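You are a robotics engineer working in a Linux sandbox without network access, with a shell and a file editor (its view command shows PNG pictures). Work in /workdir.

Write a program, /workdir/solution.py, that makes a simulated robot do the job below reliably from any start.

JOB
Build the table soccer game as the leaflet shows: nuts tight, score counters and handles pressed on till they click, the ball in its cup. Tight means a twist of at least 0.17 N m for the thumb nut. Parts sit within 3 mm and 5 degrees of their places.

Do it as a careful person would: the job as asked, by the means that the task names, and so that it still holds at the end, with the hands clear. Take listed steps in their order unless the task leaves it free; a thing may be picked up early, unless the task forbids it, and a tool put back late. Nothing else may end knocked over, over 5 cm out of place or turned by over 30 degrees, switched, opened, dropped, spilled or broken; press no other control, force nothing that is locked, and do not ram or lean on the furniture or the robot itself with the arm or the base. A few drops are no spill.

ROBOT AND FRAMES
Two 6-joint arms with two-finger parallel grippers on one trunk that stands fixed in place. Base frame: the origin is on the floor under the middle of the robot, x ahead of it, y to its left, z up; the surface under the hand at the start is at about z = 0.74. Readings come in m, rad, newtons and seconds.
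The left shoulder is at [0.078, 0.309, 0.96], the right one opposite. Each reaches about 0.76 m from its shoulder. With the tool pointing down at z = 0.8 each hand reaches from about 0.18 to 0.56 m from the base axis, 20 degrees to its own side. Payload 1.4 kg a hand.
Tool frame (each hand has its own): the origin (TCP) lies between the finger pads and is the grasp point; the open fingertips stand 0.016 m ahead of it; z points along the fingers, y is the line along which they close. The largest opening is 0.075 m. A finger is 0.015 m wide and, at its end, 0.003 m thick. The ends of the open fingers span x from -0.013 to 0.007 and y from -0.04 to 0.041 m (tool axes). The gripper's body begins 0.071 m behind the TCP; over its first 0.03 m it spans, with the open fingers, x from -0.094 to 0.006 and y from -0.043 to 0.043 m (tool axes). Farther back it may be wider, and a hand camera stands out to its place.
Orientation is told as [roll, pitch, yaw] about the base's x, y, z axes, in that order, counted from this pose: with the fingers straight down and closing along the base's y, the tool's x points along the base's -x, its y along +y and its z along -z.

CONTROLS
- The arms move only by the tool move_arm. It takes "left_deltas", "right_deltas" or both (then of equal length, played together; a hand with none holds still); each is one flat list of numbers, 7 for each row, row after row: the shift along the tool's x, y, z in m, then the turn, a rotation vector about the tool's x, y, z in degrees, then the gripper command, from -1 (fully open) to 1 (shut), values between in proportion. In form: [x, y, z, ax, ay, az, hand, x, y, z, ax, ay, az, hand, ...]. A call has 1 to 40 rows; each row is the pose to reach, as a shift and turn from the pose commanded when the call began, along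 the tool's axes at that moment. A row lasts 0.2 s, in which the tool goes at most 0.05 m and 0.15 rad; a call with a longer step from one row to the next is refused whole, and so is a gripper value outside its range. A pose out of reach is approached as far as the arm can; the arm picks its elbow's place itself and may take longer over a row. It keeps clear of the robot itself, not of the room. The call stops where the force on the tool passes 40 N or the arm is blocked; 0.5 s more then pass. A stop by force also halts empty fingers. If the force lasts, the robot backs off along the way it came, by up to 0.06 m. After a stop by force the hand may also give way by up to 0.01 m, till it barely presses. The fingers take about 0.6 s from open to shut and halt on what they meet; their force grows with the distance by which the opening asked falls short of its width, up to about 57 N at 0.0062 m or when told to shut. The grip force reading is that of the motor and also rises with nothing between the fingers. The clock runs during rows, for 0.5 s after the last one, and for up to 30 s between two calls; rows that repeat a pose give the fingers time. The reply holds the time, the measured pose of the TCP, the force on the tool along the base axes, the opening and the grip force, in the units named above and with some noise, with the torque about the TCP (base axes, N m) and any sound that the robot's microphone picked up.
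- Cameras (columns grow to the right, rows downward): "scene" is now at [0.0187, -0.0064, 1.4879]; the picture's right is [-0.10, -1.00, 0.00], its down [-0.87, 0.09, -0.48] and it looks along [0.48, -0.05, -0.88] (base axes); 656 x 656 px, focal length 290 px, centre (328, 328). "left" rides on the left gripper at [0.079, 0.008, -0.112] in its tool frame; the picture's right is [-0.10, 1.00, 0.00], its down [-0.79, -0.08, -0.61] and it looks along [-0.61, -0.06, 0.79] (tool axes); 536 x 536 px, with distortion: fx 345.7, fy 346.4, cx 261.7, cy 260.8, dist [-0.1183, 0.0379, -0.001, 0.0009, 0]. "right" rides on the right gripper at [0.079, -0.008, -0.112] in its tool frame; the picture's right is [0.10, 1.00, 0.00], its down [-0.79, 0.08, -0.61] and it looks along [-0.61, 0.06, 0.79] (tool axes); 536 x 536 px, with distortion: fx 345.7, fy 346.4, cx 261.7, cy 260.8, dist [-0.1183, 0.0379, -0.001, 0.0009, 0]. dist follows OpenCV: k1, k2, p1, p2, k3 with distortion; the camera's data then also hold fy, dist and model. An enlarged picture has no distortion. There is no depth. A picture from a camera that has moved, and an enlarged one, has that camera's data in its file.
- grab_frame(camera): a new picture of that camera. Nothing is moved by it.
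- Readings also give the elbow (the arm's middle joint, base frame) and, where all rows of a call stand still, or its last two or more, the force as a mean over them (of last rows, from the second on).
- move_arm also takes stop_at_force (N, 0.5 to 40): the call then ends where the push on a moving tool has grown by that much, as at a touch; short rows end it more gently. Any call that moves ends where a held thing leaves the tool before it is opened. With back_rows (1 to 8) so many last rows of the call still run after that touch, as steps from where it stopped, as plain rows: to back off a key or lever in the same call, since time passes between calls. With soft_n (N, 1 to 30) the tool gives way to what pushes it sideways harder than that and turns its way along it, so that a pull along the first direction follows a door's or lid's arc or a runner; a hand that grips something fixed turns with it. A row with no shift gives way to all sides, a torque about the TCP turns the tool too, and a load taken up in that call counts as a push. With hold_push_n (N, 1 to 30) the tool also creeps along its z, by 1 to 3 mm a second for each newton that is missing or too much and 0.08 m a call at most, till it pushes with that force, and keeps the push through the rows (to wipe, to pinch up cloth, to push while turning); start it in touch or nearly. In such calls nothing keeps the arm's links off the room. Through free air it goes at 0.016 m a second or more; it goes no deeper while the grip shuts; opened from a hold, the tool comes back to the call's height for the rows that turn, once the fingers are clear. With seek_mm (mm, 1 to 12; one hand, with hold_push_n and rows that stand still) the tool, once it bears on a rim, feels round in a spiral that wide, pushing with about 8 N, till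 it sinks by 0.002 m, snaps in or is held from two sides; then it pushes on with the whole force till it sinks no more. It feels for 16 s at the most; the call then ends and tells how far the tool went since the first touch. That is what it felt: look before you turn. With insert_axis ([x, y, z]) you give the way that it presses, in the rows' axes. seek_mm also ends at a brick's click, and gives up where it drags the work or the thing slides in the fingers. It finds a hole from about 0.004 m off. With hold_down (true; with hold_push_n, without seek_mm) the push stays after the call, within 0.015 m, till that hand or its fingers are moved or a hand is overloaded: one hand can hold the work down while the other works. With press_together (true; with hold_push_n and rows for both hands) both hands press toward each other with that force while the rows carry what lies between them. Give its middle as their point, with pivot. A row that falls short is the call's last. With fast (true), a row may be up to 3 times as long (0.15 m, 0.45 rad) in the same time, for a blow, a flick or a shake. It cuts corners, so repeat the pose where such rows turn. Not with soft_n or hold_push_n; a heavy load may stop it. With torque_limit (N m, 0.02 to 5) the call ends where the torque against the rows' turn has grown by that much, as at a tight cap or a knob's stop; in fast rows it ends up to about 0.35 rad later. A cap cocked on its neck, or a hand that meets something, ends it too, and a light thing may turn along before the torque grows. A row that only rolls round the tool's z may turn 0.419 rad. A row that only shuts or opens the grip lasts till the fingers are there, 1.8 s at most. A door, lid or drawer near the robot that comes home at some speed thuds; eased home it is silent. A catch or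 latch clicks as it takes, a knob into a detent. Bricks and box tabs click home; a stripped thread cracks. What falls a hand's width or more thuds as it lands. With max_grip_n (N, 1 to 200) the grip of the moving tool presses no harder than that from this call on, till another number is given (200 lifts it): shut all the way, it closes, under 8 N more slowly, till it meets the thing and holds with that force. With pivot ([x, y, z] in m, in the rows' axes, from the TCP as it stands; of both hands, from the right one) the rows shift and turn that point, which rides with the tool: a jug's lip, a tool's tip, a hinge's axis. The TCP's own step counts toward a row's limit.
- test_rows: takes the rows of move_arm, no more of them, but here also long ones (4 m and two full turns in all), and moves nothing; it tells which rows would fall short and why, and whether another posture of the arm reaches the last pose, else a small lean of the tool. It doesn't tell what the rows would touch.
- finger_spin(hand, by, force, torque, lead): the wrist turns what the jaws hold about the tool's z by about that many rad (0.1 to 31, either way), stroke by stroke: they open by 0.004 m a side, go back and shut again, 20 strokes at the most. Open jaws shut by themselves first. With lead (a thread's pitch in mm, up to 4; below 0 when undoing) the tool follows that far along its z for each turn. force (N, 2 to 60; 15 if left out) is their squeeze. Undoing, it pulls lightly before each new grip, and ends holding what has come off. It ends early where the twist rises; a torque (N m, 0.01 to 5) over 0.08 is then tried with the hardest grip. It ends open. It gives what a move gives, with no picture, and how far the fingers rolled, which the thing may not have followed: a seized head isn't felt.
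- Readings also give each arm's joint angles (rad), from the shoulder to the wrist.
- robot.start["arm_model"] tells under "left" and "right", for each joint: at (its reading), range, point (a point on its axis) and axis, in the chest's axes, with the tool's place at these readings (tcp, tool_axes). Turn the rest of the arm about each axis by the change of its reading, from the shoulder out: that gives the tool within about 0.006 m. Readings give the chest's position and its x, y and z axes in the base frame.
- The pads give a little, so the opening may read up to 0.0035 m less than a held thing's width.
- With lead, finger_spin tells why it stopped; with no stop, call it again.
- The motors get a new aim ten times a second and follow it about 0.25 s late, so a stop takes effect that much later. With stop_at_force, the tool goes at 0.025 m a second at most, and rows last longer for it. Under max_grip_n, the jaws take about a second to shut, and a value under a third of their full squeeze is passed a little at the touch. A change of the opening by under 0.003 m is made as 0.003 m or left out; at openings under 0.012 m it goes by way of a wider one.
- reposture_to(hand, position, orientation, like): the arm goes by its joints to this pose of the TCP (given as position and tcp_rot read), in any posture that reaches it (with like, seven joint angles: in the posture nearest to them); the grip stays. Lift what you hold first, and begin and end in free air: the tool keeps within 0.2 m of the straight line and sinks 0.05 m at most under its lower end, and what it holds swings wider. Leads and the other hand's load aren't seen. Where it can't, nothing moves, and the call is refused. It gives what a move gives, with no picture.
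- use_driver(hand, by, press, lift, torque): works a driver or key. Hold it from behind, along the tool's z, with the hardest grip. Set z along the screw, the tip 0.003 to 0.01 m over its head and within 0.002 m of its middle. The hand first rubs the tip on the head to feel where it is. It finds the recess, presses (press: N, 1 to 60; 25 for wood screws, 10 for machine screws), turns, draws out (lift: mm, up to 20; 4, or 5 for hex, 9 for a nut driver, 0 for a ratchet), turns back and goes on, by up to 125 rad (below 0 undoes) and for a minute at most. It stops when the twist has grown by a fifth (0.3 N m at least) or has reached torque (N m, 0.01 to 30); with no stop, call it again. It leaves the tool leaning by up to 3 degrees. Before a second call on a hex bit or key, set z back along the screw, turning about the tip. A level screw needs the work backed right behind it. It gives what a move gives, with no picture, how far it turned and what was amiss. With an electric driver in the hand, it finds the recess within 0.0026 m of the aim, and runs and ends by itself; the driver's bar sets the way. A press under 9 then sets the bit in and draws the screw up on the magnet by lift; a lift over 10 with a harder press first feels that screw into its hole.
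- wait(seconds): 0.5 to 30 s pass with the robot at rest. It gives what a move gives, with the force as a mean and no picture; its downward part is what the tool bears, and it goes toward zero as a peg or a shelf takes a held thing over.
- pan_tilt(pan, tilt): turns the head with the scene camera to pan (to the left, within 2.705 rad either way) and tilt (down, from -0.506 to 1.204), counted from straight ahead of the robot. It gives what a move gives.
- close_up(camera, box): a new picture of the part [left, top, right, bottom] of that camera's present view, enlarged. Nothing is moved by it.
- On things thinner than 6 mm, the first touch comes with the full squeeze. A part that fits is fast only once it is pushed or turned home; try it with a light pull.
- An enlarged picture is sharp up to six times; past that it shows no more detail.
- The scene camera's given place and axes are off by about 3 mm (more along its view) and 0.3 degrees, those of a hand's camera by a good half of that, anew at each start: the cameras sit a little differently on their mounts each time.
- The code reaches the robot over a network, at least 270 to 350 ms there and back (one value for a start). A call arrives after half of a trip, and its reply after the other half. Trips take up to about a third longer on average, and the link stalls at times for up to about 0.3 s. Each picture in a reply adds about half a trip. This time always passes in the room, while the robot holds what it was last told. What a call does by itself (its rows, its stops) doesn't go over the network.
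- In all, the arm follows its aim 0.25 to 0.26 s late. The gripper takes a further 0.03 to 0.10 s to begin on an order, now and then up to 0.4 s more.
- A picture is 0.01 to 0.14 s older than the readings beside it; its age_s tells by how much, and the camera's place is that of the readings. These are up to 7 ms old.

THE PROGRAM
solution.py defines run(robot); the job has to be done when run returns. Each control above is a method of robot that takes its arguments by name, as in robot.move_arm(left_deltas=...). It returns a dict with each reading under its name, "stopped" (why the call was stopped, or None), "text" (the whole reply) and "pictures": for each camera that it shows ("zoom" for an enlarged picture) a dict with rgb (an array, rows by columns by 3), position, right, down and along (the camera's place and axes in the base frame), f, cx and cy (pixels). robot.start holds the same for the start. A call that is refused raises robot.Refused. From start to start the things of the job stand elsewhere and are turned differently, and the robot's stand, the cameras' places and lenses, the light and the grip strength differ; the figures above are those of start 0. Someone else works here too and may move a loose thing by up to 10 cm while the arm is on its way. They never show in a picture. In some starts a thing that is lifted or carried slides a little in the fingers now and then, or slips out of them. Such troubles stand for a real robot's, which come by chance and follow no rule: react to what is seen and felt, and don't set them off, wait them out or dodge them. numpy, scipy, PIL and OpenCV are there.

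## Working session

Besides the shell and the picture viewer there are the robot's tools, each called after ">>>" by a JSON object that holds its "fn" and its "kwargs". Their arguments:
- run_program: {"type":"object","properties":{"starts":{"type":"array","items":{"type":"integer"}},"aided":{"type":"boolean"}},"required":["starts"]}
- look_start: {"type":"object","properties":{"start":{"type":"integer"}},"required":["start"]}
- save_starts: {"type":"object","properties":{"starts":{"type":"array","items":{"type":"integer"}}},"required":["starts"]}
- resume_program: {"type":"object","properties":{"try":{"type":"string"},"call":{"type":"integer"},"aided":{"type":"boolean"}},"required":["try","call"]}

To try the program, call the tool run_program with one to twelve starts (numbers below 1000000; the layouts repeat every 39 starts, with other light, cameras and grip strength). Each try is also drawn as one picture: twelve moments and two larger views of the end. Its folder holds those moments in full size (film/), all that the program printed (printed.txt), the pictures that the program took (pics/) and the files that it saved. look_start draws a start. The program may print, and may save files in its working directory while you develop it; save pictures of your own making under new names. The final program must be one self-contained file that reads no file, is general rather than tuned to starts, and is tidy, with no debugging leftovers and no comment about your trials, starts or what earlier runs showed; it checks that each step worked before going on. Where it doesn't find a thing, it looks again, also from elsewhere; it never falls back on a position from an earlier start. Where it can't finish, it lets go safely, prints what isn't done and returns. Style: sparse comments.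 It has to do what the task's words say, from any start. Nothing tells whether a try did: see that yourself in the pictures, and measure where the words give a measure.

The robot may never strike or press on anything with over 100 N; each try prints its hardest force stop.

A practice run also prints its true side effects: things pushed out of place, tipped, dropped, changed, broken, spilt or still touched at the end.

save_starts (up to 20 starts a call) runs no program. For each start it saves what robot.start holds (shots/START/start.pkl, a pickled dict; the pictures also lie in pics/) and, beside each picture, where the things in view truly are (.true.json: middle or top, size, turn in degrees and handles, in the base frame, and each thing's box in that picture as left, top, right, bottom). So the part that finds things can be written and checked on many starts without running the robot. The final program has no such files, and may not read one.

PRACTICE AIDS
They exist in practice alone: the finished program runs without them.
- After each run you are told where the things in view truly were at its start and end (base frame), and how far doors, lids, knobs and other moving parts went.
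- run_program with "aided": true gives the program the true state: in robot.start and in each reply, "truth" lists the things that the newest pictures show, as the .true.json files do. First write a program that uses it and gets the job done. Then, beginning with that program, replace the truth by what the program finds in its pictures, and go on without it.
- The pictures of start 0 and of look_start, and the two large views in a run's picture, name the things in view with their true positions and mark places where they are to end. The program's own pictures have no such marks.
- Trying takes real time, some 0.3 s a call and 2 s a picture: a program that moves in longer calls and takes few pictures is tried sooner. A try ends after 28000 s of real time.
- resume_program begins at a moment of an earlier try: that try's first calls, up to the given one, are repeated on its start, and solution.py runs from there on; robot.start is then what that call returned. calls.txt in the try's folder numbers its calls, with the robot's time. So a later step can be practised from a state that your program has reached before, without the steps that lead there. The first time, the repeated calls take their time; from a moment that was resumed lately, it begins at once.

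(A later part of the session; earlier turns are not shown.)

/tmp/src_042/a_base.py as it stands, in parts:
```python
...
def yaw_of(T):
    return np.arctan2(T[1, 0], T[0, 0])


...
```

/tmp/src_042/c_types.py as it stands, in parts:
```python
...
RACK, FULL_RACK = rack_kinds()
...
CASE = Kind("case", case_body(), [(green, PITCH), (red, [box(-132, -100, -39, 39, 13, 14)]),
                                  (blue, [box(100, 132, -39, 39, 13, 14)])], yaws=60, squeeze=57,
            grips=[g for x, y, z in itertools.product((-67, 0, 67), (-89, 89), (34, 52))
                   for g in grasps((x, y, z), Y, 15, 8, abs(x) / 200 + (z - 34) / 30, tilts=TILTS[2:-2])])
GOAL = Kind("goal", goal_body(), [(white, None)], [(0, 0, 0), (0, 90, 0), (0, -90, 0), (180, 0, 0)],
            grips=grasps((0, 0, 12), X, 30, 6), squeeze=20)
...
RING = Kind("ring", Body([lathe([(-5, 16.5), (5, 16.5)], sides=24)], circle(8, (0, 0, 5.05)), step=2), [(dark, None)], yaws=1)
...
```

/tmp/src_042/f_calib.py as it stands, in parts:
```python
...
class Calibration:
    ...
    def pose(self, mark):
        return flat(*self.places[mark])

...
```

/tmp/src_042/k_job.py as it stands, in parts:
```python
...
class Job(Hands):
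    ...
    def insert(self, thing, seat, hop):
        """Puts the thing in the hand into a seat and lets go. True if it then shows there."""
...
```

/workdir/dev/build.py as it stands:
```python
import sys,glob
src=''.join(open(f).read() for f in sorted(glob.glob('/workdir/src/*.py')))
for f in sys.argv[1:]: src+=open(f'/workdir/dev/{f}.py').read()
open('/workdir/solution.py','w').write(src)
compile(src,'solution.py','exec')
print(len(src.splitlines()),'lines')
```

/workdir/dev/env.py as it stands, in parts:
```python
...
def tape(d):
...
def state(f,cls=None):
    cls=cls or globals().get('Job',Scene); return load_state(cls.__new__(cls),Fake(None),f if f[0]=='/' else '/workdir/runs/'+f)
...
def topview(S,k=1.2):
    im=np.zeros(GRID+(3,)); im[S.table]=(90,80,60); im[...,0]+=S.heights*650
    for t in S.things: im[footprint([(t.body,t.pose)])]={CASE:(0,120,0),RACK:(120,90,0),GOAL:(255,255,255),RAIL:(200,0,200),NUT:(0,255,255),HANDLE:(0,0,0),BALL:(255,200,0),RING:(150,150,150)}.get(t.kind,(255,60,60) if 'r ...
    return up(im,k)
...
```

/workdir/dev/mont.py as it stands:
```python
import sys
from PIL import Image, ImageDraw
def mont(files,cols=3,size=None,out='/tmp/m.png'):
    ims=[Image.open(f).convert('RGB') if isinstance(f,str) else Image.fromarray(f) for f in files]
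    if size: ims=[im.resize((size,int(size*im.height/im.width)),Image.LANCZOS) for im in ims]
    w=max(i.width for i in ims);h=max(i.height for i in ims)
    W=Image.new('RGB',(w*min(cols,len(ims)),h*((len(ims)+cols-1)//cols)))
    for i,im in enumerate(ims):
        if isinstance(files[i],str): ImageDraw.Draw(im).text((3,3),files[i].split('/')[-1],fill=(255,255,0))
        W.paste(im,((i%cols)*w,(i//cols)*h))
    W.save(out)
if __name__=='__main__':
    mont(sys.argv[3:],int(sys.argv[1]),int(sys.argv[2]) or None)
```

```bash
cd /workdir; cat dev/lf.sh dev/dr.sh dev/dry.py dev/x8.py dev/_cfg.py dev/sub.py dev/ck.py dev/rec.py dev/env.py; ls runs | tail -15
```

```text
#!/bin/bash
# lf.sh RUN from to [pattern to drop]: compact log
awk -F'[][ ]' -v a=$2 -v b=$3 '$2>=a && $2<=b' /workdir/runs/$1/log.txt | grep -v "${4:-  fit \|hover\|at grasp\|CHECKP\|laid}" | sed 's/array//g; s/  */ /g; s/\(\.[0-9]\)[0-9]*/\1/g; s/\[ /[/g' | cut -c1-${5:-150}
#!/bin/bash
cat /tmp/d0.txt /tmp/d1.txt | sed "s/'carry': /c/; s/'haul': /h/; s/'tow': /t/; s/HAUL//g; s/H40.40/H/g; s/ball rise/br/; s/ N2[0-9][0-9]/ N/g" | cut -c1-${1:-330}
# dry.py layouts... : the planner alone, on true layouts filled up at random
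from env import *
import env, re
LAY=pickle.load(open('/workdir/dev/layouts.pkl','rb')); OUT=[]
def log(*a): OUT.append(' '.join(str(x) for x in a))
env.log=log
def layout(s,seed=0):
    rng=np.random.default_rng(s+100*seed); start=pickle.load(open(f'/workdir/shots/{s}/start.pkl','rb'))
    S=Dry(Fake(start)); rods={}
    for arm in S.arms: arm.errors=USUAL+PRIOR*rng.normal(size=ERRORS)*.8
    for t in LAY[s]:
        n,(x,y,z),yaw=t['name'],t['centre'],rad(t['yaw']); long=yaw+np.pi/2*(t['size'][1]>t['size'][0])
        if 'case' in n: S.case=Thing(CASE,flat(x,y,wrap(2*long)/2+np.pi*(s in (15,26) or seed%2)))
        elif n.endswith(' rod'): rods[n]=np.array([x,y])
        else:
            k={'goal':GOAL,'side rail':RAIL,'small ball':BALL,'rod handle':HANDLE,'thumb nut':NUT}[n]
            S.things.append(Thing(k,flat(x,y,(long+np.pi/2*(k is GOAL) if k is not HANDLE else yaw)+np.pi*rng.integers(2))@k.rests[0]))
    P=np.array([rods[k.name] for k in RODS]); d=P[3]-P[0]; R=flat(*P.mean(0),np.arctan2(d[1],d[0])); R=R@frame(-Y*.014)
    S.rack=Thing(RACK,R); S.things+=[S.case,S.rack]+[Thing(k,R@frame(np.array([x,0,45])*MM),S.rack) for k,x in zip(RODS,RACKED)]
    edge=min(rng.uniform(.15,.26),min(put(t.pose,t.body.corners)[:,0].min() for t in S.things)-.005)
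    S.table=(CELLS[...,0]>edge)&(CELLS[...,1]>-.6); S.heights=np.float32((CELLS[...,0]>.74)|((CELLS[...,1]>R[1,3]+.16)&(CELLS[...,0]>.28)))*.15
    for k,n in LOOSE.items():
        while sum(t.kind is k for t in S.things)<n:
            T=flat(*(rng.uniform([.44,-.4],[.53,-.28]) if k is RING and rng.random()<.1 else rng.uniform([.26,-.45],[.68,.33])),rng.uniform(0,6.3))@k.rests[0]
            if distance_from(S.taken())[cells(put(T,k.body.p))].min()>.022 and REACH[cells(T[:3,3])]<.66: S.things.append(Thing(k,T))
    S.count=dict(carry=0,haul=0,tow=0); S.notes=[]
    return S
class Dry(Job):
    def survey(s): pass
    def face(s,t): t.faced=True
    def take(s,t,hop):
        hop.arm.q=hop.arm.reading_for(t.pose@hop.grasp); t.move(t.pose,hop.arm); s.count['carry']+=t is not s.case; return True
    def lay(s,t,pose,o): t.move(t.kind.settled(pose))
    def let_go(s,arm,o): pass
    def find_case(s): pass
    def regroup(s): pass
    def haul(s,arm,poses,f): arm.q=arm.reading_for(poses[-1]); s.count['haul']+=1; s.notes.append('HAUL(%d,%d,%d)'%(*s.case.pose[:2,3]*1000,np.degrees(yaw_of(s.case.pose))))
    def fetch(s,t):
        fixed = footprint([(u.body, u.pose) for u in s.things if u.kind in (CASE, RACK, RING)]) | (distance_from(s.table) > 0.02)
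        plan=tow(s.arms,s.room(t),t,fixed,s.taken(t))
        if plan: t.move(shifted(t.pose,plan[2])); s.count['tow']+=1; s.notes.append('tow:'+t.kind.name[:9])
        return plan is not None
    def insert(s,t,seat,hop):
        W=hop.pose@hop.grasp; B=shifted(W,-s.case.pose[:3,:3]@seat.way*(seat.standoff+.002))
        if hop.arm.slack(B)<0 or not roomy(hop.arm.side,B): s.notes.append('HIGH!%s%.2f'%(seat.name[:4],hop.arm.slack(B)))
        if seat.kind is BALL: s.notes.append('ball rise %d tilt %d open %d'%((hop.pose-s.case.pose@seat.local)[2,3]*1000+.5,tilt_of(W),hop.openings[1]*1000))
        if seat.kind in COUNTERS: s.notes.append('C%d/%d'%(hop.arm.strength(W,-Z),tilt_of(W)))
        t.move(s.case.pose@seat.local,s.case); return True
    def screw(s,seat):
        home=shifted(seat.local,-Z*.006); arm,p=stroke(s.arms,s.room(seat.thing),put(s.case.pose,home[:3,3]))
        if arm is None: raise Trouble('no stroke')
        s.notes.append('N%d'%(len(p)*6)); seat.thing.move(s.case.pose@home,s.case)
    def clamp(s,seat):
        rod,x,outward=seat.rod.thing,seat.local[0,3],-seat.way[1]; rod.move(s.case.pose@shifted(seat.rod.local,seat.way*.012),s.case); f=[]
        for point,way in [((x,-0.098*outward,0.0645),-seat.way),(put(seat.thing.local,Y*0.031),seat.way)]:
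            way=s.case.pose[:3,:3]@way; T,force=poke(s.left if way[1]<0 else s.right,s.room(),put(s.case.pose,point),way)
            if T is None: raise Trouble('no poke %s'%way.round())
            f.append(force)
        s.notes.append('H%d/%d'%tuple(f))
    def centre(s,seat):
        h,rod=seat.thing,seat.rod.thing; h.move(rod.pose@frame(Y*.1575),rod)
        if not route(s.arms,s.room(h),h,(shifted(h.pose,-rod.local[1,3]*s.case.pose[:3,1])[None],[0])): s.notes.append('NOCENTRE')
        rod.move(s.case.pose@seat.rod.local,s.case)
env.checkpoint=lambda *a: None
if __name__=='__main__':
    for a in sys.argv[1:]:
        s,seed=(list(map(int,a.split(':')))+[0])[:2]; S=layout(s,seed); t0=time.time(); OUT.clear(); im=topview(S); said=[]
        env.print=lambda *a: said.append(a[0])
        try: S.build(); r='ok'
        except Trouble as e: r='FAILED '+str(e)
        print(a,r,'%.0fs'%(time.time()-t0),S.count,*S.notes,*sorted(set(said)),flush=True)
        open(f'/tmp/dry{s}_{seed}.txt','w').write('\n'.join(OUT)); cv2.imwrite(f'/tmp/dry{s}_{seed}.png',np.vstack([im,topview(S)])[...,::-1])


# ======================== dev scenarios
class Cap(BaseException): pass
DROPS = {}
_travel = Scene.travel
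def _dropping(self, arm, T, rest=2, alone=True):
    if _TAPE[0].t > CAP: raise Cap()
    load = self.load(arm)
    key = load and next((k for k in DROPS if k in load.kind.name and DROPS[k]), None)
    if key and (DROPS[key][0] == 'table' or norm((T @ load.local - self.case.pose)[:2, 3]) < 0.22):
        where = DROPS[key].pop(0)
        P = np.r_[arm.hand.corners, put(load.local, load.body.corners)]
        if where == 'table':
            W = shifted(arm.pose, 0.03 * unit((T - arm.pose)[:3, 3] * [1, 1, 0]))
        else:
            d = (self.case.pose - T @ load.local)[:3, 3] * [1, 1, 0]
            W = shifted(T, d * min(0.075 / norm(d), 1) + [0, 0.01, 0])
            W = W @ frame(R=turn(Z * 0.25 * np.sign(arm.reading_for(W)[5])))
        _travel(self, arm, arm.lifted(W, max(-self.headroom(W, P), 0)), 0)
        log('TEST DROP', load.kind.name, where, load.pose[:3, 3] * 1000)
        arm.grip(OPEN)
        raise Trouble('test drop')
    return _travel(self, arm, T, rest, alone)
Scene.travel = _dropping


def run(robot):
    robot = Tape(robot)
    S = Job(robot)
    start = int(os.getcwd().split('start')[-1])
    steps, drops, light = PLANS.get(start, (range(8), {}, False))
    DROPS.update(drops)
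    S.steps = [S.steps[i][:1] if light and i in (4, 5, 6) else S.steps[i] for i in steps]
    if light: S.screw = S.clamp = S.centre = lambda seat: None
    try:
        S.survey(); checkpoint(S, True)
        for step in S.steps:
            try: S.work_through(step)
            except Exception as e:
                log('GAVE UP', e, '' if isinstance(e, Trouble) else traceback.format_exc()); print('GAVE UP', repr(e)); checkpoint(S)
                if not GO_ON: break
                try: S.regroup()
                except Trouble: pass
        S.finish()
        log('END', [s.name for s in S.seats() if not s.done]); print('not done:', [s.name for s in S.seats() if not s.done])
    except (Exception, Cap):
        log(traceback.format_exc()); print(traceback.format_exc()[-300:]); checkpoint(S)
CAP, GO_ON = 5000, True
PLANS = {}
def sub(p,*pairs):
    p='/workdir/src/'+p; s=open(p).read()
    for a,b in zip(pairs[::2],pairs[1::2]):
        assert s.count(a)==1,(p,a,s.count(a)); s=s.replace(a,b)
    open(p,'w').write(s)
def between(p,a,b,new):
    p='/workdir/src/'+p; s=open(p).read(); assert s.count(a)==1,(a,s.count(a)); i=s.index(a); j=s.index(b,i+1) if b else len(s)
    open(p,'w').write(s[:i]+new+s[j:])


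# ======================== dev checkpoints
import os, sys
def _named():
    g = globals(); out = {}
    for k in [*LOOSE, *RODS, CASE, RACK]: out['K' + k.name] = k; out['B' + k.name] = k.body
    out['KFULL'] = FULL_RACK; out['BFULL'] = FULL_RACK.body
    for n in ('Thing', 'Scene', 'Arm', 'Calibration', 'View', 'Body', 'Hands', 'Planner', 'Job', 'Seat', 'Hop'):
        if n in g: out['C' + n] = g[n]
    return out
def save_state(S, name, album=False):
    ids = {id(v): k for k, v in _named().items()}; ids[id(S.left.robot)] = 'robot'
    class P(pickle.Pickler):
        def persistent_id(s, o): return ids.get(id(o))
    keep = S.album
    if not album: S.album = []
    with open(name, 'wb') as f: P(f).dump({k: v for k, v in S.__dict__.items() if not callable(v)})
    S.album = keep
def load_state(S, robot, name):
    names = dict(_named(), robot=robot)
    class U(pickle.Unpickler):
        def persistent_load(s, k): return names[k]
    S.__dict__.update(U(open(name, 'rb')).load()); return S
def checkpoint(S, album=False):
    t = _TAPE[0]
    try: save_state(S, f'state{t.n:04d}.pkl', album); log('CHECKPOINT', t.n)
    except Exception as e: log('CHECKPOINT FAILED', e)


_measure = Hands.measure
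def _logged_measure(self, thing, views, spread, T=None):
    T0 = thing.pose if T is None else T
    found = _measure(self, thing, views, spread, T)
    t = _TAPE[0]
    if t is not None and t.f:
        vs = []
        for v in views:
            new = not hasattr(v, 'vid')
            if new: v.vid = (t.n, id(v))
            vs.append(dict(vid=v.vid, pose=v.pose, f=v.f, centre=v.centre, width=v.arm.width, tool=v.arm.pose_at(v.q),
                           jpg=cv2.imencode('.jpg', v.image[..., ::-1], [1, 96])[1] if new else None))
        with open('fits.pkl', 'ab') as f:
            pickle.dump(dict(n=t.n, kind=thing.kind.name, views=vs, T0=T0, spread=spread, pose=found.pose, score=found.score,
                             others=[(o.kind.name, o.pose) for o in self.things if o is not thing]), f)
    return found
Hands.measure = _logged_measure


# ======================== dev recorder
import pickle, time as _time, traceback
np.set_printoptions(precision=2, suppress=True, linewidth=190)


class Tape:
    def __init__(s, robot):
        s.r, s.start, s.Refused, s.n, s.t = robot, robot.start, robot.Refused, 0, 0.0
        s.f = getattr(robot, 'replay', False) is not True; s.k = 0
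        s.keep('start', {}, robot.start); _TAPE[0] = s

    def keep(s, name, k, r, rgb=False):
        if s.f:
            if isinstance(r, dict):
                r = dict(r, pictures={c: {a: b for a, b in p.items() if a != 'rgb' or rgb} for c, p in r.get('pictures', {}).items()})
            with open(f'tape{s.k // 150:02d}.pkl', 'ab') as f: pickle.dump((name, k, r), f)
            s.k += 1

    def __getattr__(s, name):
        def call(**k):
            try:
                r = getattr(s.r, name)(**k)
            except s.Refused as e:
                s.keep(name, k, str(e)); log('REFUSED', name, e); raise
            s.n += 1; s.t = r.get('time', s.t); s.keep(name, k, r)
            if r.get('stopped'): log('STOPPED', name, r['stopped'])
            if 'out of reach' in r.get('text', ''): log([l for l in r['text'].split('\n') if 'out of reach' in l])
            for key in r:
                if 'sound' in key or 'heard' in key: log(key, r[key])
            return r
        return call


def mmd(g): return np.r_[np.asarray(g[:3]) * 1000, np.degrees(g[3:])]
def truth(r, name): return [t for t in r.get('truth', []) if name in t['name']]
_TAPE = [None]
def log(*a):
    t = _TAPE[0]
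    if t is not None and t.f:
        with open('log.txt', 'a') as f: print(f'[{t.n} {t.t:.0f}s]', *a, file=f)
    else: print(*a)
import sys,glob,json,pickle,os,time
sys.path.insert(0,'/workdir/dev')
from PIL import Image
from mont import mont
for _f in sorted(glob.glob('/workdir/src/*.py'))+['/workdir/dev/rec.py','/workdir/dev/ck.py']: exec(compile(open(_f).read(),_f,'exec'))
def tape(d):
    out=[]
    for g in sorted(glob.glob(d+'/tape*.pkl')):
        f=open(g,'rb')
        while True:
            try: out.append(pickle.load(f))
            except Exception: break
    for c,p in out[0][2]['pictures'].items():
        if os.path.exists(f'{d}/pics/000_{c}.png'): p['rgb']=np.array(Image.open(f'{d}/pics/000_{c}.png').convert('RGB'))
    pics=iter(sorted((p for p in glob.glob(d+'/pics/*_zoom.png')),key=lambda p:int(os.path.basename(p).split('_')[0])))
    for name,k,r in out:
        if name=='close_up' and isinstance(r,dict): r['pictures']['zoom']['file']=next(pics,None)
    return out
def rgb(p): return dict(p,rgb=np.array(Image.open(p['file']).convert('RGB')))
class End(BaseException): pass
class Replay:
    replay=True
    class Refused(Exception): pass
    def __init__(s,d,stop=None): s.T=tape(d); s.start=s.T[0][2]; s.i=0; s.stop=stop; s.warned=False
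    def __getattr__(s,name):
        def call(**k):
            s.i+=1
            if s.i>=len(s.T) or s.i==s.stop: raise End()
            n,k0,r=s.T[s.i]
            if n!=name: print('DIVERGED at',s.i,n,name); raise End()
            if isinstance(r,str): raise s.Refused(r)
            if n=='close_up': r=dict(r,pictures={'zoom':rgb(r['pictures']['zoom'])})
            return r
        return call
def draw(view,items,k=1):
    im=cv2.resize(view.image,None,fx=k,fy=k,interpolation=cv2.INTER_CUBIC)
    for n,(B,T) in enumerate(items):
        i,_=B.seen(put(inv(T),view.pose[:3,3])); i=i[put(inv(view.pose)@T,B.p[i])[:,2]>0.02]
        a=(view.pixels(put(T,B.p[i]-B.dir[i]*B.length[i,None]*.3))+.5)*k-.5; b=(view.pixels(put(T,B.p[i]+B.dir[i]*B.length[i,None]*.3))+.5)*k-.5
        for p,q in zip(a,b):
            if np.abs(np.r_[p,q]).max()<5000: cv2.line(im,tuple((p*16).astype(int)),tuple((q*16).astype(int)),[(0,255,255),(255,0,255),(255,255,0)][n%3],1,cv2.LINE_AA,4)
    return im
class Fake:
    replay=True
    class Refused(Exception): pass
    def __init__(s,start): s.start=start
def state(f,cls=None):
    cls=cls or globals().get('Job',Scene); return load_state(cls.__new__(cls),Fake(None),f if f[0]=='/' else '/workdir/runs/'+f)
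def up(m,k=1.2): return cv2.resize(np.ascontiguousarray(np.uint8(np.clip(m,0,255))[::-1,::-1]),None,fx=k,fy=k)
def topview(S,k=1.2):
    im=np.zeros(GRID+(3,)); im[S.table]=(90,80,60); im[...,0]+=S.heights*650
    for t in S.things: im[footprint([(t.body,t.pose)])]={CASE:(0,120,0),RACK:(120,90,0),GOAL:(255,255,255),RAIL:(200,0,200),NUT:(0,255,255),HANDLE:(0,0,0),BALL:(255,200,0),RING:(150,150,150)}.get(t.kind,(255,60,60) if 'red' in t.kind.name else (60,60,255))
    return up(im,k)
KINDS={k.name:k for k in (*LOOSE,*RODS,CASE,RACK)}
def fits(run):
    out=[]; jp={}; f=open(f'/workdir/runs/{run}/fits.pkl','rb')
    while True:
        try: r=pickle.load(f)
        except Exception: return out
        for v in r['views']: v['jpg']=jp.setdefault(v['vid'],v['jpg'])
        out.append(r)
def mkview(d):
    v=View.__new__(View); v.image=np.ascontiguousarray(cv2.imdecode(d['jpg'],1)[...,::-1]); v.pose,v.f,v.centre=d['pose'],d['f'],d['centre']; v.size=np.array(v.image.shape[1::-1])
    v.screens=[(hand_at(round(d['width']/MM),False),inv(v.pose)@d['tool'],2*MM)]; return v
041_start16
041_start3
041_start5
041_start6
041_start8
042_start10
042_start11
042_start12
042_start13
042_start14
042_start17
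042_start2
042_start4
042_start7
042_start9
```

```bash
cd /workdir; cat dev/fv.py; cat dev/go.py dev/x7.py
```

```text
--- context 8
Real time: ~1 s per sim s early, ~2.2 s late (more contacts); a full job ~100+ min. Files >40MB lost on restart. Run 040 = first full-pipeline batch.
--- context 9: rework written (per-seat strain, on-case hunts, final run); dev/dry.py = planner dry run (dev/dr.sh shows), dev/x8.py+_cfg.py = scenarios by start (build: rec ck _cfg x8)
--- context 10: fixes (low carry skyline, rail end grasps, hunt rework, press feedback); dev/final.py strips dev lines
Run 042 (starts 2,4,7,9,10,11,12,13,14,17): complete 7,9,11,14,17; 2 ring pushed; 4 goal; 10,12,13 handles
# fv.py RUN size n[:kind[:view]] ... : overlays of logged fits (cyan result)
from env import *
F=fits(sys.argv[1]); ims=[]
for a in sys.argv[3:]:
    a=a.split(':')+['','']; rs=[r for r in F if r['n']==int(a[0])]
    r=[r for r in rs if a[1] in r['kind']][-1]; v=mkview(r['views'][int(a[2] or 0)])
    items=[(KINDS[r['kind']].body,r['pose'])]+[(CASE.body,q['pose']) for q in rs if q['kind']=='case' and r['kind']!='case'][-1:]
    im=draw(v,items,1.5); cv2.putText(im,f"{r['n']} {r['score']:.2f}",(5,25),0,.9,(255,255,0),2); ims.append(im)
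mont(ims,max(1,1560//int(sys.argv[2])),int(sys.argv[2]))
# go.py STATEFILE 'code' : builds a resume program
import sys,subprocess
open('/workdir/dev/_cfg.py','w').write(f"FROM={sys.argv[1]!r}\nTODO={sys.argv[2]!r}\n")
subprocess.run(['python3','/workdir/dev/build.py','rec','ck','_cfg','x7'])
def run(robot):
    robot = Tape(robot)
    S = load_state(Job.__new__(Job), robot, '/workdir/runs/' + FROM)
    robot.n = int(FROM[-8:-4])
    old = {k: [s.thing for s in v] for k, v in S.__dict__.items() if isinstance(v, list) and v and isinstance(v[0], Seat)}
    S.lay_out()
    for k, v in old.items():
        for seat, thing in zip(getattr(S, k), v): seat.thing = thing
    try:
        exec(TODO, dict(globals(), S=S, L=S.left, R=S.right, robot=robot))
    except Exception:
        log(traceback.format_exc()); print(traceback.format_exc()[-600:])
```

```bash
cd /workdir/dev; ./lf.sh 042_start13 880 1130 "hover\|at grasp\|CHECKP\|laid\|  fit " 170 | head -120
```

```text
[883 1759s] stroke 21 miss [1.4 0.2 -0.0] width 23.1 lag 0.6 twist -0.0 squeeze 36 height 2.3 score 0.8
[891 1771s] stroke 22 miss [1.1 0.9 0.0] width 23.1 lag 0.4 twist -0.0 squeeze 36 height 2.1 score 0.8
[899 1783s] stroke 23 miss [1.9 0.8 0.7 ] width 23.1 lag 0.5 twist -0.0 squeeze 36 height 1.8 score 0.8
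[907 1795s] stroke 24 miss [1.6 0.4 0.1] width 23.1 lag 0.5 twist -0.0 squeeze 36 height 1.7 score 0.8
[915 1807s] stroke 25 miss [0.9 0.9 -0.4] width 23.1 lag 0.4 twist -0.0 squeeze 36 height 1.4 score 0.8
[923 1818s] stroke 26 miss [1.3 0.4 0.6] width 23.1 lag 0.6 twist 0.0 squeeze 36 height 1.2 score 0.8
[931 1830s] stroke 27 miss [1.3 0.3 -0.1] width 23.1 lag 0.5 twist -0.0 squeeze 36 height 1.1 score 0.8
[939 1842s] stroke 28 miss [0.9 1.0 0.0] width 23.1 lag 0.4 twist -0.0 squeeze 36 height 0.9 score 0.8
[947 1854s] stroke 29 miss [0.3 0.9 0.9] width 23.1 lag 0.8 twist 0.0 squeeze 36 height 0.8 score 0.8
[955 1866s] stroke 30 miss [1.6 0.5 0.1] width 23.1 lag 0.5 twist -0.0 squeeze 36 height 0.8 score 0.8
[959 1874s] STOPPED move_arm stopped in row 8 (left hand): the held thing left the tool; the commanded pose is now the measured one
[964 1878s] stroke 31 miss [1.1 0.9 -0.4] width 23.9 lag -9.0 twist 0.0 squeeze 36 height 0.7 score 0.8
[968 1887s] STOPPED move_arm stopped in row 10 (left hand): the held thing left the tool; the commanded pose is now the measured one
[973 1891s] stroke 32 miss [1.4 0.7 0.5 ] width 23.9 lag -9.0 twist 0.0 squeeze 43 height 0.7 score 0.8
[977 1900s] STOPPED move_arm stopped in row 10 (left hand): the held thing left the tool; the commanded pose is now the measured one
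[982 1904s] stroke 33 miss [1.3 1.0 0.9] width 23.1 lag -9.0 twist 0.0 squeeze 50 height 0.7 score 0.8
[986 1913s] STOPPED move_arm stopped in row 10 (left hand): the held thing left the tool; the commanded pose is now the measured one
[991 1916s] stroke 34 miss [1.1 1.0 0.4] width 23.4 lag -9.0 twist 0.0 squeeze 57 height 0.8 score 0.8
[995 1926s] STOPPED move_arm stopped in row 10 (left hand): the held thing left the tool; the commanded pose is now the measured one
[1000 1929s] stroke 35 miss [1.7 1.2 0.9] width 23.4 lag -9.0 twist 0.0 squeeze 57 height 0.8 score 0.8
[1004 1939s] STOPPED move_arm stopped in row 10 (left hand): the held thing left the tool; the commanded pose is now the measured one
[1009 1942s] stroke 36 miss [1.7 0.8 0.8] width 23.4 lag -9.0 twist 0.0 squeeze 57 height 0.6 score 0.8
[1013 1952s] STOPPED move_arm stopped in row 10 (left hand): the held thing left the tool; the commanded pose is now the measured one
[1018 1956s] stroke 37 miss [1.0 1.0 0.2] width 23.4 lag -9.0 twist 0.0 squeeze 57 height 0.7 score 0.8
[1022 1965s] STOPPED move_arm stopped in row 10 (left hand): the held thing left the tool; the commanded pose is now the measured one
[1027 1969s] stroke 38 miss [0.9 0.3 0.6] width 23.4 lag -9.0 twist 0.0 squeeze 57 height 0.8 score 0.8
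[1035 1981s] stroke 39 miss [1.3 0.8 0.7 ] width 23.4 lag 1.7 twist 0.1 squeeze 57 height 0.7 score 0.8
[1039 1990s] STOPPED move_arm stopped in row 7 (left hand): the held thing left the tool; the commanded pose is now the measured one
[1044 1993s] stroke 40 miss [1.5 0.3 0.4] width 23.4 lag -9.0 twist 0.0 squeeze 57 height 0.5 score 0.8
[1052 2005s] stroke 41 miss [1.7 0.2 1.0] width 23.4 lag 2.0 twist 0.2 squeeze 57 height 0.6 score 0.8
[1056 2014s] STOPPED move_arm stopped in row 7 (left hand): the held thing left the tool; the commanded pose is now the measured one
[1061 2018s] stroke 42 miss [1.2 0.8 0.4] width 23.4 lag -9.0 twist 0.0 squeeze 57 height 0.3 score 0.8
[1069 2030s] stroke 43 miss [0.7 0.4 1.3] width 23.7 lag 1.7 twist 0.1 squeeze 57 height 0.5 score 0.8
[1073 2039s] STOPPED move_arm stopped in row 9 (left hand): the held thing left the tool; the commanded pose is now the measured one
[1078 2043s] stroke 44 miss [1.1 0.9 0.2] width 23.7 lag -9.0 twist 0.0 squeeze 57 height 0.6 score 0.8
[1078 2043s] TROUBLE it does not get tight
[1084 2056s] stroke left 72 0.0
[1094 2074s] stroke 0 miss [-0.8 -0.3 0.0] width 23.4 lag 1.1 twist 0.0 squeeze 36 height 0.7 score 0.8
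[1102 2086s] stroke 1 miss [0.2 0.3 0.6] width 23.4 lag 2.1 twist 0.2 squeeze 36 height 0.6 score 0.8
[1110 2097s] stroke 2 miss [0.6 0.5 0.6] width 23.1 lag 1.0 twist 0.0 squeeze 43 height 0.7 score 0.8
[1118 2109s] stroke 3 miss [-0.9 0.2 0.5] width 23.4 lag 2.7 twist 0.3 squeeze 43 height 0.6 score 0.8
[1118 2109s] DONE thumb nut
[1118 2109s] tow thumb nut right [683.3 -31.2 766.3 ] 45.0 [-73.6 81.7 0. ]
[1124 2135s] towed [-3.7 6.2 2.8 -0.9 -0.5 -0.3]
```

```bash
cd /workdir/dev; ./lf.sh 042_start17 690 830 "hover\|at grasp\|CHECKP\|laid\|  fit " 170 | head -80
```

```text
[693 1425s] stroke 4 miss [0.0 -1.1 -2.4] width 23.2 lag 0.1 twist -0.0 squeeze 36 height 4.7 score 0.7
[701 1440s] stroke 5 miss [-0.5 -1.7 -2.2] width 23.0 lag 0.4 twist -0.0 squeeze 36 height 4.2 score 0.7
[709 1456s] stroke 6 miss [-0.5 -1.4 -1.7] width 23.8 lag 0.6 twist 0.0 squeeze 36 height 3.7 score 0.7
[717 1470s] stroke 7 miss [-0.1 -0.3 -1.6] width 23.8 lag 0.7 twist 0.0 squeeze 36 height 3.1 score 0.7
[725 1486s] stroke 8 miss [-0.1 -0.8 -2.3] width 22.6 lag 0.7 twist 0.0 squeeze 36 height 2.6 score 0.7
[733 1501s] stroke 9 miss [0.1 -0.4 -1.8] width 23.4 lag 0.9 twist 0.0 squeeze 36 height 2.0 score 0.8
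[741 1516s] stroke 10 miss [-0.0 -0.7 -1.8] width 23.8 lag 0.5 twist -0.0 squeeze 36 height 1.6 score 0.8
[745 1527s] STOPPED move_arm stopped in row 13 (right hand): the held thing left the tool; the commanded pose is now the measured one
[750 1530s] stroke 11 miss [-0.3 -1.1 -1.8] width 23.0 lag -9.0 twist 0.0 squeeze 36 height 1.1 score 0.8
[754 1538s] STOPPED move_arm stopped in row 7 (right hand): the held thing left the tool; the commanded pose is now the measured one
[759 1541s] stroke 12 miss [0.2 0.0 -0.6] width 23.6 lag -9.0 twist 0.0 squeeze 43 height 1.1 score 0.8
[763 1550s] STOPPED move_arm stopped in row 9 (right hand): the held thing left the tool; the commanded pose is now the measured one
[768 1553s] stroke 13 miss [0.5 0.1 0.4] width 23.8 lag -9.0 twist 0.0 squeeze 50 height 1.1 score 0.8
[772 1561s] STOPPED move_arm stopped in row 9 (right hand): the held thing left the tool; the commanded pose is now the measured one
[777 1565s] stroke 14 miss [0.4 -0.5 0.3] width 23.6 lag -9.0 twist 0.0 squeeze 57 height 1.1 score 0.8
[781 1573s] STOPPED move_arm stopped in row 9 (right hand): the held thing left the tool; the commanded pose is now the measured one
[786 1576s] stroke 15 miss [1.3 0.7 0.3] width 23.0 lag -9.0 twist 0.0 squeeze 57 height 1.2 score 0.8
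[790 1584s] STOPPED move_arm stopped in row 6 (right hand): the held thing left the tool; the commanded pose is now the measured one
[795 1588s] stroke 16 miss [1.1 -0.1 0.0] width 22.8 lag -9.0 twist 0.0 squeeze 57 height 1.1 score 0.8
[799 1595s] STOPPED move_arm stopped in row 7 (right hand): the held thing left the tool; the commanded pose is now the measured one
[804 1599s] stroke 17 miss [0.8 -0.0 0.4 ] width 23.0 lag -9.0 twist 0.0 squeeze 57 height 1.1 score 0.8
[812 1610s] TROUBLE the case is not where it was
[817 1617s] stroke right 198 7.0
[826 1639s] stroke 0 miss [-0.1 0.5 0.4] width 23.8 lag 1.6 twist 0.1 squeeze 36 height 1.1 score 0.7
```

```bash
cd /workdir/dev; cat > /tmp/n1.py <<'E'
import sys; sys.path.insert(0,'/workdir/dev')
from env import *
run,a,b,side=sys.argv[1],int(sys.argv[2]),int(sys.argv[3]),sys.argv[4]
T=tape('/workdir/runs/'+run); n=0
for name,k,r in T[1:]:
    if not isinstance(r,dict): continue
    n+=1
    if a<=n<=b and name!='close_up':
        d=np.array(k.get(side+'_deltas',[0]*7)).reshape(-1,7)
        print(n,name[:6],len(d),'rot',d[:,5].round(0)[[0,-1]],'g%.2f'%d[-1,6],'t%.1f'%r['time'],'J',np.degrees(r[side+'_joint angles']).round(1)[3:],'F',r[side+'_contact_force'],'T',r[side+'_ft_torque'],'w%.1f'%(r[side+'_grip_width']*1000),r[side+'_grasp_force'],(r['stopped'] or '')[:18],r.get('heard',''))
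E
python3 /tmp/n1.py 042_start13 940 1000 left
```

```text
940 move_a 8 rot [ -6. -72.] g-0.12 t1845.4 J [ 79.6  56.   87.6 103.7] F [0.9, 0.7, -1.0] T [-0.04, -0.01, -0.01] w42.1 0.1  
941 move_a 1 rot [0. 0.] g1.00 t1847.0 J [ 79.7  55.6  87.7 103.9] F [1.7, -1.5, -0.4] T [0.13, 0.1, -0.06] w23.1 30.9  
942 move_a 1 rot [0. 0.] g1.00 t1848.1 J [ 79.7  55.6  87.6 103.9] F [0.5, 0.1, 0.6] T [0.08, 0.13, -0.03] w23.1 30.9  
943 move_a 11 rot [ 4. 72.] g1.00 t1851.2 J [60.9 64.8 87.2 34.6] F [-0.9, 1.9, 2.8] T [-0.19, 0.18, 0.12] w23.1 31.1  
944 move_a 2 rot [-0. -1.] g1.00 t1852.5 J [60.9 64.9 87.1 34.6] F [0.7, 1.5, 0.2] T [-0.28, 0.19, 0.05] w23.1 30.7  
945 move_a 1 rot [0. 0.] g-0.12 t1853.8 J [60.9 64.9 87.1 34.6] F [1.0, -0.3, 0.7] T [0.04, 0.01, 0.0] w42.1 0.1  
948 move_a 8 rot [ -5. -72.] g-0.12 t1857.5 J [ 79.4  56.1  87.5 103.6] F [2.4, -3.3, 0.1] T [0.09, 0.02, 0.01] w42.1 0.1  
949 move_a 1 rot [0. 0.] g1.00 t1858.8 J [ 79.8  55.7  87.7 103.7] F [-0.7, 1.6, -0.6] T [-0.11, -0.04, -0.07] w23.1 34.6  
950 move_a 1 rot [0. 0.] g1.00 t1859.9 J [ 79.8  55.6  87.6 103.7] F [0.6, -0.8, -0.2] T [-0.14, -0.05, 0.05] w23.1 34.2  
951 move_a 11 rot [ 4. 72.] g1.00 t1863.1 J [60.7 66.6 86.4 34.1] F [2.1, -2.2, 3.7] T [0.03, -0.02, 0.03] w20.3 29.5  
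952 move_a 2 rot [-0. -1.] g1.00 t1864.4 J [60.6 67.  86.2 34.1] F [1.1, -2.9, 1.7] T [0.01, -0.04, -0.02] w20.0 27.4  
953 move_a 1 rot [0. 0.] g-0.12 t1865.6 J [60.6 66.9 86.3 34.1] F [0.6, -2.1, 0.6] T [0.02, 0.02, 0.0] w42.1 0.0  
956 move_a 8 rot [ -4. -72.] g-0.12 t1869.3 J [ 79.7  56.1  87.7 103.6] F [0.6, -2.7, -0.5] T [0.03, 0.04, -0.04] w42.1 0.0  
957 move_a 1 rot [0. 0.] g1.00 t1870.8 J [ 80.1  55.5  87.7 103.7] F [-0.3, 0.3, 0.2] T [-0.08, 0.03, -0.01] w23.9 33.3  
958 move_a 1 rot [0. 0.] g1.00 t1871.9 J [ 80.1  55.5  87.7 103.7] F [0.5, -0.4, 0.0] T [-0.1, -0.02, 0.0] w23.9 33.8  
959 move_a 11 rot [ 5. 72.] g1.00 t1874.3 J [61.7 66.9 85.5 37.1] F [-1.9, -0.2, 2.7] T [0.05, 0.01, 0.03] w0.0 39.5 stopped in row 8 ( 
960 move_a 2 rot [0. 0.] g1.00 t1875.6 J [61.7 67.6 85.1 37.1] F [-0.4, 0.6, 0.0] T [0.07, 0.03, -0.01] w0.0 39.3  
961 move_a 1 rot [0. 0.] g-0.12 t1876.9 J [61.7 67.5 85.1 37.1] F [-1.2, 1.9, -0.5] T [0.05, 0.02, -0.01] w42.4 0.0  
962 repost 1 rot [0 0] g0.00 t1878.0 J [61.7 67.5 85.1 37.1] F [-0.2, 0.3, 0.7] T [0.04, 0.01, 0.0] w42.4 0.0  
965 move_a 8 rot [  2. -69.] g-0.12 t1881.6 J [ 80.2  55.7  87.7 103.6] F [1.5, -1.4, -0.6] T [0.03, 0.0, -0.06] w42.4 0.1  
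966 move_a 1 rot [0. 0.] g1.00 t1882.6 J [ 80.2  55.7  87.7 103.7] F [-2.0, 1.8, 0.8] T [0.03, 0.09, -0.01] w24.2 21.3  
967 move_a 1 rot [0. 0.] g1.00 t1883.7 J [ 80.2  55.6  87.7 103.7] F [-0.4, -1.6, 0.8] T [0.03, 0.05, -0.01] w23.9 39.4  
968 move_a 11 rot [ 5. 72.] g1.00 t1886.8 J [61.4 67.9 85.  34.1] F [0.9, -0.4, 0.3] T [0.04, 0.04, -0.02] w0.0 18.4 stopped in row 10  
969 move_a 2 rot [0. 0.] g1.00 t1888.1 J [61.4 67.9 85.1 34. ] F [-1.1, -0.1, 0.2] T [0.03, 0.07, 0.0] w0.0 18.0  
970 move_a 1 rot [0. 0.] g-0.12 t1889.5 J [61.8 67.2 85.1 34. ] F [-1.3, 2.1, -0.3] T [0.01, -0.01, 0.01] w42.4 0.1  
971 repost 1 rot [0 0] g0.00 t1890.6 J [61.8 67.1 85.  34. ] F [0.6, 0.7, 0.5] T [-0.01, -0.04, -0.01] w42.4 0.0  
974 move_a 8 rot [ -3. -72.] g-0.12 t1894.3 J [ 80.3  55.5  87.4 103.2] F [0.6, -3.6, 0.2] T [0.03, 0.0, -0.05] w42.4 0.0  
975 move_a 1 rot [0. 0.] g1.00 t1895.8 J [ 80.4  55.2  87.5 103.3] F [-0.1, 0.4, 0.9] T [-0.24, 0.0, 0.09] w23.1 50.7  
976 move_a 1 rot [0. 0.] g1.00 t1896.9 J [ 80.4  55.2  87.5 103.4] F [0.5, -1.2, 0.2] T [-0.13, 0.0, 0.07] w23.1 50.7  
977 move_a 11 rot [ 4. 72.] g1.00 t1900.0 J [61.6 68.3 85.7 34.2] F [-0.7, -0.8, 0.4] T [-0.01, 0.01, 0.03] w0.0 31.0 stopped in row 10  
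978 move_a 2 rot [0. 0.] g1.00 t1901.2 J [61.6 68.3 85.7 34.2] F [0.5, 0.1, -0.3] T [0.04, 0.07, -0.03] w0.0 30.6  
979 move_a 1 rot [0. 0.] g-0.12 t1902.5 J [61.7 67.7 85.7 34.2] F [-1.5, 2.5, -0.2] T [-0.03, -0.01, 0.0] w41.9 0.0  
980 repost 1 rot [0 0] g0.00 t1903.5 J [61.7 67.6 85.6 34.2] F [-0.6, -0.4, 0.3] T [0.0, 0.0, 0.0] w41.9 0.0  
983 move_a 8 rot [ -3. -72.] g-0.12 t1907.2 J [ 80.7  55.5  87.5 103.4] F [1.3, -2.4, -1.5] T [0.04, 0.05, -0.02] w41.9 0.1  
984 move_a 1 rot [0. 0.] g1.00 t1908.7 J [ 80.8  55.1  87.5 103.6] F [0.4, -0.2, 0.3] T [-0.13, -0.13, -0.08] w23.4 51.1  
985 move_a 1 rot [0. 0.] g1.00 t1909.8 J [ 80.8  55.1  87.5 103.6] F [0.8, -1.0, -0.2] T [-0.11, -0.15, -0.06] w23.4 50.4  
986 move_a 11 rot [ 4. 72.] g1.00 t1912.9 J [62.2 67.7 85.6 34.1] F [-0.4, -0.9, -0.5] T [0.04, -0.01, 0.0] w0.0 35.6 stopped in row 10  
987 move_a 2 rot [0. 0.] g1.00 t1914.1 J [62.2 67.7 85.6 34.1] F [0.0, -0.1, -0.1] T [0.04, 0.06, 0.0] w0.0 35.6  
988 move_a 1 rot [0. 0.] g-0.12 t1915.4 J [62.2 67.5 85.6 34.1] F [-1.2, 0.2, -0.8] T [0.02, -0.01, 0.0] w42.1 0.0  
989 repost 1 rot [0 0] g0.00 t1916.4 J [62.2 67.6 85.6 34.1] F [-0.4, 0.5, -0.4] T [0.03, 0.03, 0.01] w42.1 0.0  
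992 move_a 8 rot [ -3. -72.] g-0.12 t1920.2 J [ 80.6  55.6  87.4 103.4] F [2.0, -3.2, -0.6] T [0.0, 0.02, -0.06] w42.1 0.1  
993 move_a 1 rot [0. 0.] g1.00 t1921.3 J [ 80.6  55.2  87.4 103.6] F [0.3, -2.3, 0.5] T [-0.15, -0.21, -0.02] w23.4 51.0  
994 move_a 1 rot [0. 0.] g1.00 t1922.3 J [ 80.6  55.2  87.4 103.6] F [0.8, -0.6, -0.7] T [-0.07, -0.11, -0.03] w23.4 51.0  
995 move_a 11 rot [ 4. 72.] g1.00 t1925.5 J [62.8 67.3 86.  34.3] F [0.3, 0.1, 0.4] T [0.06, -0.01, 0.01] w0.0 36.2 stopped in row 10  
996 move_a 2 rot [0. 0.] g1.00 t1926.8 J [62.8 67.3 86.1 34.2] F [0.6, 0.2, -0.1] T [0.04, 0.03, 0.01] w0.0 36.0  
997 move_a 1 rot [0. 0.] g-0.12 t1928.2 J [62.9 66.5 86.1 34.2] F [1.2, -1.3, 0.1] T [0.02, 0.04, -0.04] w42.4 0.1  
998 repost 1 rot [0 0] g0.00 t1929.3 J [62.9 66.6 86.  34.2] F [0.4, -0.1, -0.2] T [0.01, -0.01, -0.03] w42.4 0.2  
```

```bash
cd /workdir/dev; for s in 2 7 9 10 11 12 13 14 17; do echo "== $s"; grep "  stroke\|stroke left\|stroke right\|DONE thumb" ../runs/042_start$s/log.txt | awk '/stroke (left|right)/{printf "\n%s %s tilt %s: ",$4,$5,$6} /  stroke/{for(i=1;i<=NF;i++){if($i=="lag")l=$(i+1); if($i=="height")h=$(i+1); if($i=="squeeze")q=$(i+1)}; n++; if(l>1.4||l<-8||q>36) printf "[%d:%s h%s] ",$4,(l<-8?"X":l),h} /DONE/{printf "DONE"}'; echo; done
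```

```text
== 2

right 234 tilt 0.0: [9:2.60 h1.2] DONE
right 234 tilt 7.0: [9:2.33 h0.9] DONE
right 222 tilt 0.0: [10:X h1.1] [11:X h1.1] [12:4.44 h0.7] DONE
right 198 tilt 0.0: [11:X h1.3] [12:2.40 h0.8] DONE
== 7

right 78 tilt 0.0: [29:2.07 h1.0] DONE
right 234 tilt 7.0: [9:2.99 h1.0] DONE
right 222 tilt 0.0: [10:X h1.0] [11:X h1.2] [12:X h1.3] [13:4.65 h1.3] DONE
left 234 tilt 7.0: [9:2.63 h1.1] DONE
== 9

right 240 tilt 0.0: [9:2.70 h1.6] DONE
right 240 tilt 0.0: [9:X h1.4] [10:4.06 h1.2] DONE
right 234 tilt 0.0: [9:X h0.8] [10:4.19 h0.7] DONE
left 234 tilt 7.0: [3:1.41 h4.5] [9:X h0.8] [10:2.76 h1.0] DONE
== 10

right 240 tilt 0.0: [9:2.91 h1.2] DONE
left 228 tilt 14.0: [9:2.57 h0.8] DONE
right 198 tilt 7.0: [11:X h1.2] [12:X h1.0] [13:3.33 h0.7] DONE
right 210 tilt 14.0: [10:1.92 h0.4] [11:0.71 h0.3] [12:X h0.9] [13:0.87 h0.5] [14:3.64 h0.3] DONE
== 11

right 234 tilt 0.0: [9:2.66 h1.0] DONE
right 234 tilt 7.0: [9:2.41 h1.2] DONE
right 234 tilt 7.0: [12:1.66 h0.8] [13:3.36 h0.8] DONE
left 234 tilt 7.0: [9:2.94 h1.0] DONE
== 12

right 246 tilt 0.0: [9:2.42 h0.9] DONE
right 234 tilt 7.0: [9:1.42 h2.0] [10:1.40 h1.9] [11:2.46 h1.9] DONE
right 204 tilt 14.0: [11:1.42 h0.7] [12:2.66 h0.9] DONE
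left 240 tilt 0.0: [9:X h1.0] [10:X h0.8] [11:2.72 h0.8] DONE
== 13

right 234 tilt 7.0: [9:2.56 h0.9] DONE
right 210 tilt 0.0: [11:X h1.1] [12:1.97 h0.9] [13:0.71 h0.9] [14:X h1.3] [15:4.43 h1.1] DONE
left 78 tilt 0.0: [31:X h0.7] [32:X h0.7] [33:X h0.7] [34:X h0.8] [35:X h0.8] [36:X h0.6] [37:X h0.7] [38:X h0.8] [39:1.73 h0.7] [40:X h0.5] [41:2.09 h0.6] [42:X h0.3] [43:1.73 h0.5] [44:X h0.6] 
left 72 tilt 0.0: [1:2.17 h0.6] [2:1.06 h0.7] [3:2.79 h0.6] DONE
right 96 tilt 14.0: [23:1.95 h0.8] [24:3.47 h0.6] DONE
== 14

right 240 tilt 0.0: [9:2.64 h1.1] DONE
right 234 tilt 7.0: [9:1.74 h0.9] [10:1.93 h0.8] [11:3.30 h0.7] DONE
right 210 tilt 7.0: [10:X h1.3] [11:X h1.2] [12:4.77 h1.0] DONE
right 240 tilt 7.0: [9:1.48 h0.6] [10:1.33 h0.6] [11:3.17 h0.8] DONE
== 17

right 240 tilt 0.0: [9:3.27 h1.1] DONE
right 234 tilt 7.0: [9:2.02 h0.8] [10:X h0.7] [11:1.34 h0.7] [12:1.16 h0.7] [13:1.66 h0.7] [14:X h0.7] [15:2.98 h0.7] DONE
right 198 tilt 7.0: [11:X h1.1] [12:X h1.1] [13:X h1.1] [14:X h1.1] [15:X h1.2] [16:X h1.1] [17:X h1.1] 
right 198 tilt 7.0: [0:1.66 h1.1] [1:1.80 h1.1] [2:3.26 h1.1] DONE
right 174 tilt 0.0: [12:2.80 h1.0] DONE
```

```bash
cd /workdir/dev; cat > /tmp/v1.py <<'E'
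import sys; sys.path.insert(0,'/workdir/dev')
from env import *
ims=[]
for s in (2,4,10,13):
    f=sorted(glob.glob(f'/workdir/runs/042_start{s}/state*.pkl'))
    S=state(f[0]); im=topview(S,1.35); cv2.putText(im,str(s),(5,25),0,.9,(255,255,0),2); ims.append(im)
    print(s,[(t.kind.name[:6],*(t.pose[:2,3]*1000).round().astype(int).tolist(),int(np.degrees(yaw_of(t.pose)))) for t in S.things if t.kind in (CASE,RING,RACK,GOAL)])
cv2.imwrite('/tmp/m.png',np.vstack([np.hstack(ims[:2]),np.hstack(ims[2:])])[...,::-1])
E
python3 /tmp/v1.py; grep -h "stand " ../runs/042_start2/log.txt ../runs/042_start10/log.txt | cut -c1-140
```

```text
2 [('case', 464, -169, 0), ('rack', 397, 431, 102), ('ring', 458, -305, 0), ('goal', 262, -323, -24), ('goal', 369, -336, -37)]
4 [('case', 439, -151, 3), ('rack', 399, 423, 100), ('ring', 471, -314, 0), ('goal', 335, -348, 162), ('goal', 610, -358, 11)]
10 [('case', 522, -201, 1), ('rack', 513, 375, 92), ('ring', 531, -351, 0), ('goal', 519, -55, 77), ('goal', 444, -354, 105)]
13 [('case', 518, -162, -1), ('rack', 498, 411, 85), ('ring', 503, -315, 0), ('goal', 283, -66, 169), ('goal', 426, -338, 121)]
[94 208s] stand goal 8.2 [ 365. -190.] 18 [13279.31     0.07]
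[768 1638s] stand thumb nut 35.5 [ 410. -270.] 15 [714.81   0.15]
[1065 2251s] stand handle of the red attack rod 34.7 [375. -40.] 0 [53.09  0.04]
[1503 3194s] stand ball 0.3 [460. -30.] 12 [19.18  0.  ]
[86 202s] stand goal 12.7 [ 390. -200.] 3 [6236871.78       0.61]
[961 2097s] stand red score counter 5.2 [430. -40.] 0 [60.52  0.01]
[1414 3149s] stand handle of the red attack rod 2.2 [405. -40.] 0 [1.98 0.07]
[1799 3964s] stand handle of the red defense rod 2.2 [435. -40.] 0 [4.3  0.05]
[1914 4225s] stand handle of the red defense rod 2.3 [435. -40.] 0 [9.83 0.05]
[2121 4663s] stand handle of the red defense rod 2.9 [435. -40.] 0 [7.43 0.05]
[2171 4796s] stand handle of the red defense rod 2.2 [435. -40.] 0 [7.41 0.05]
```

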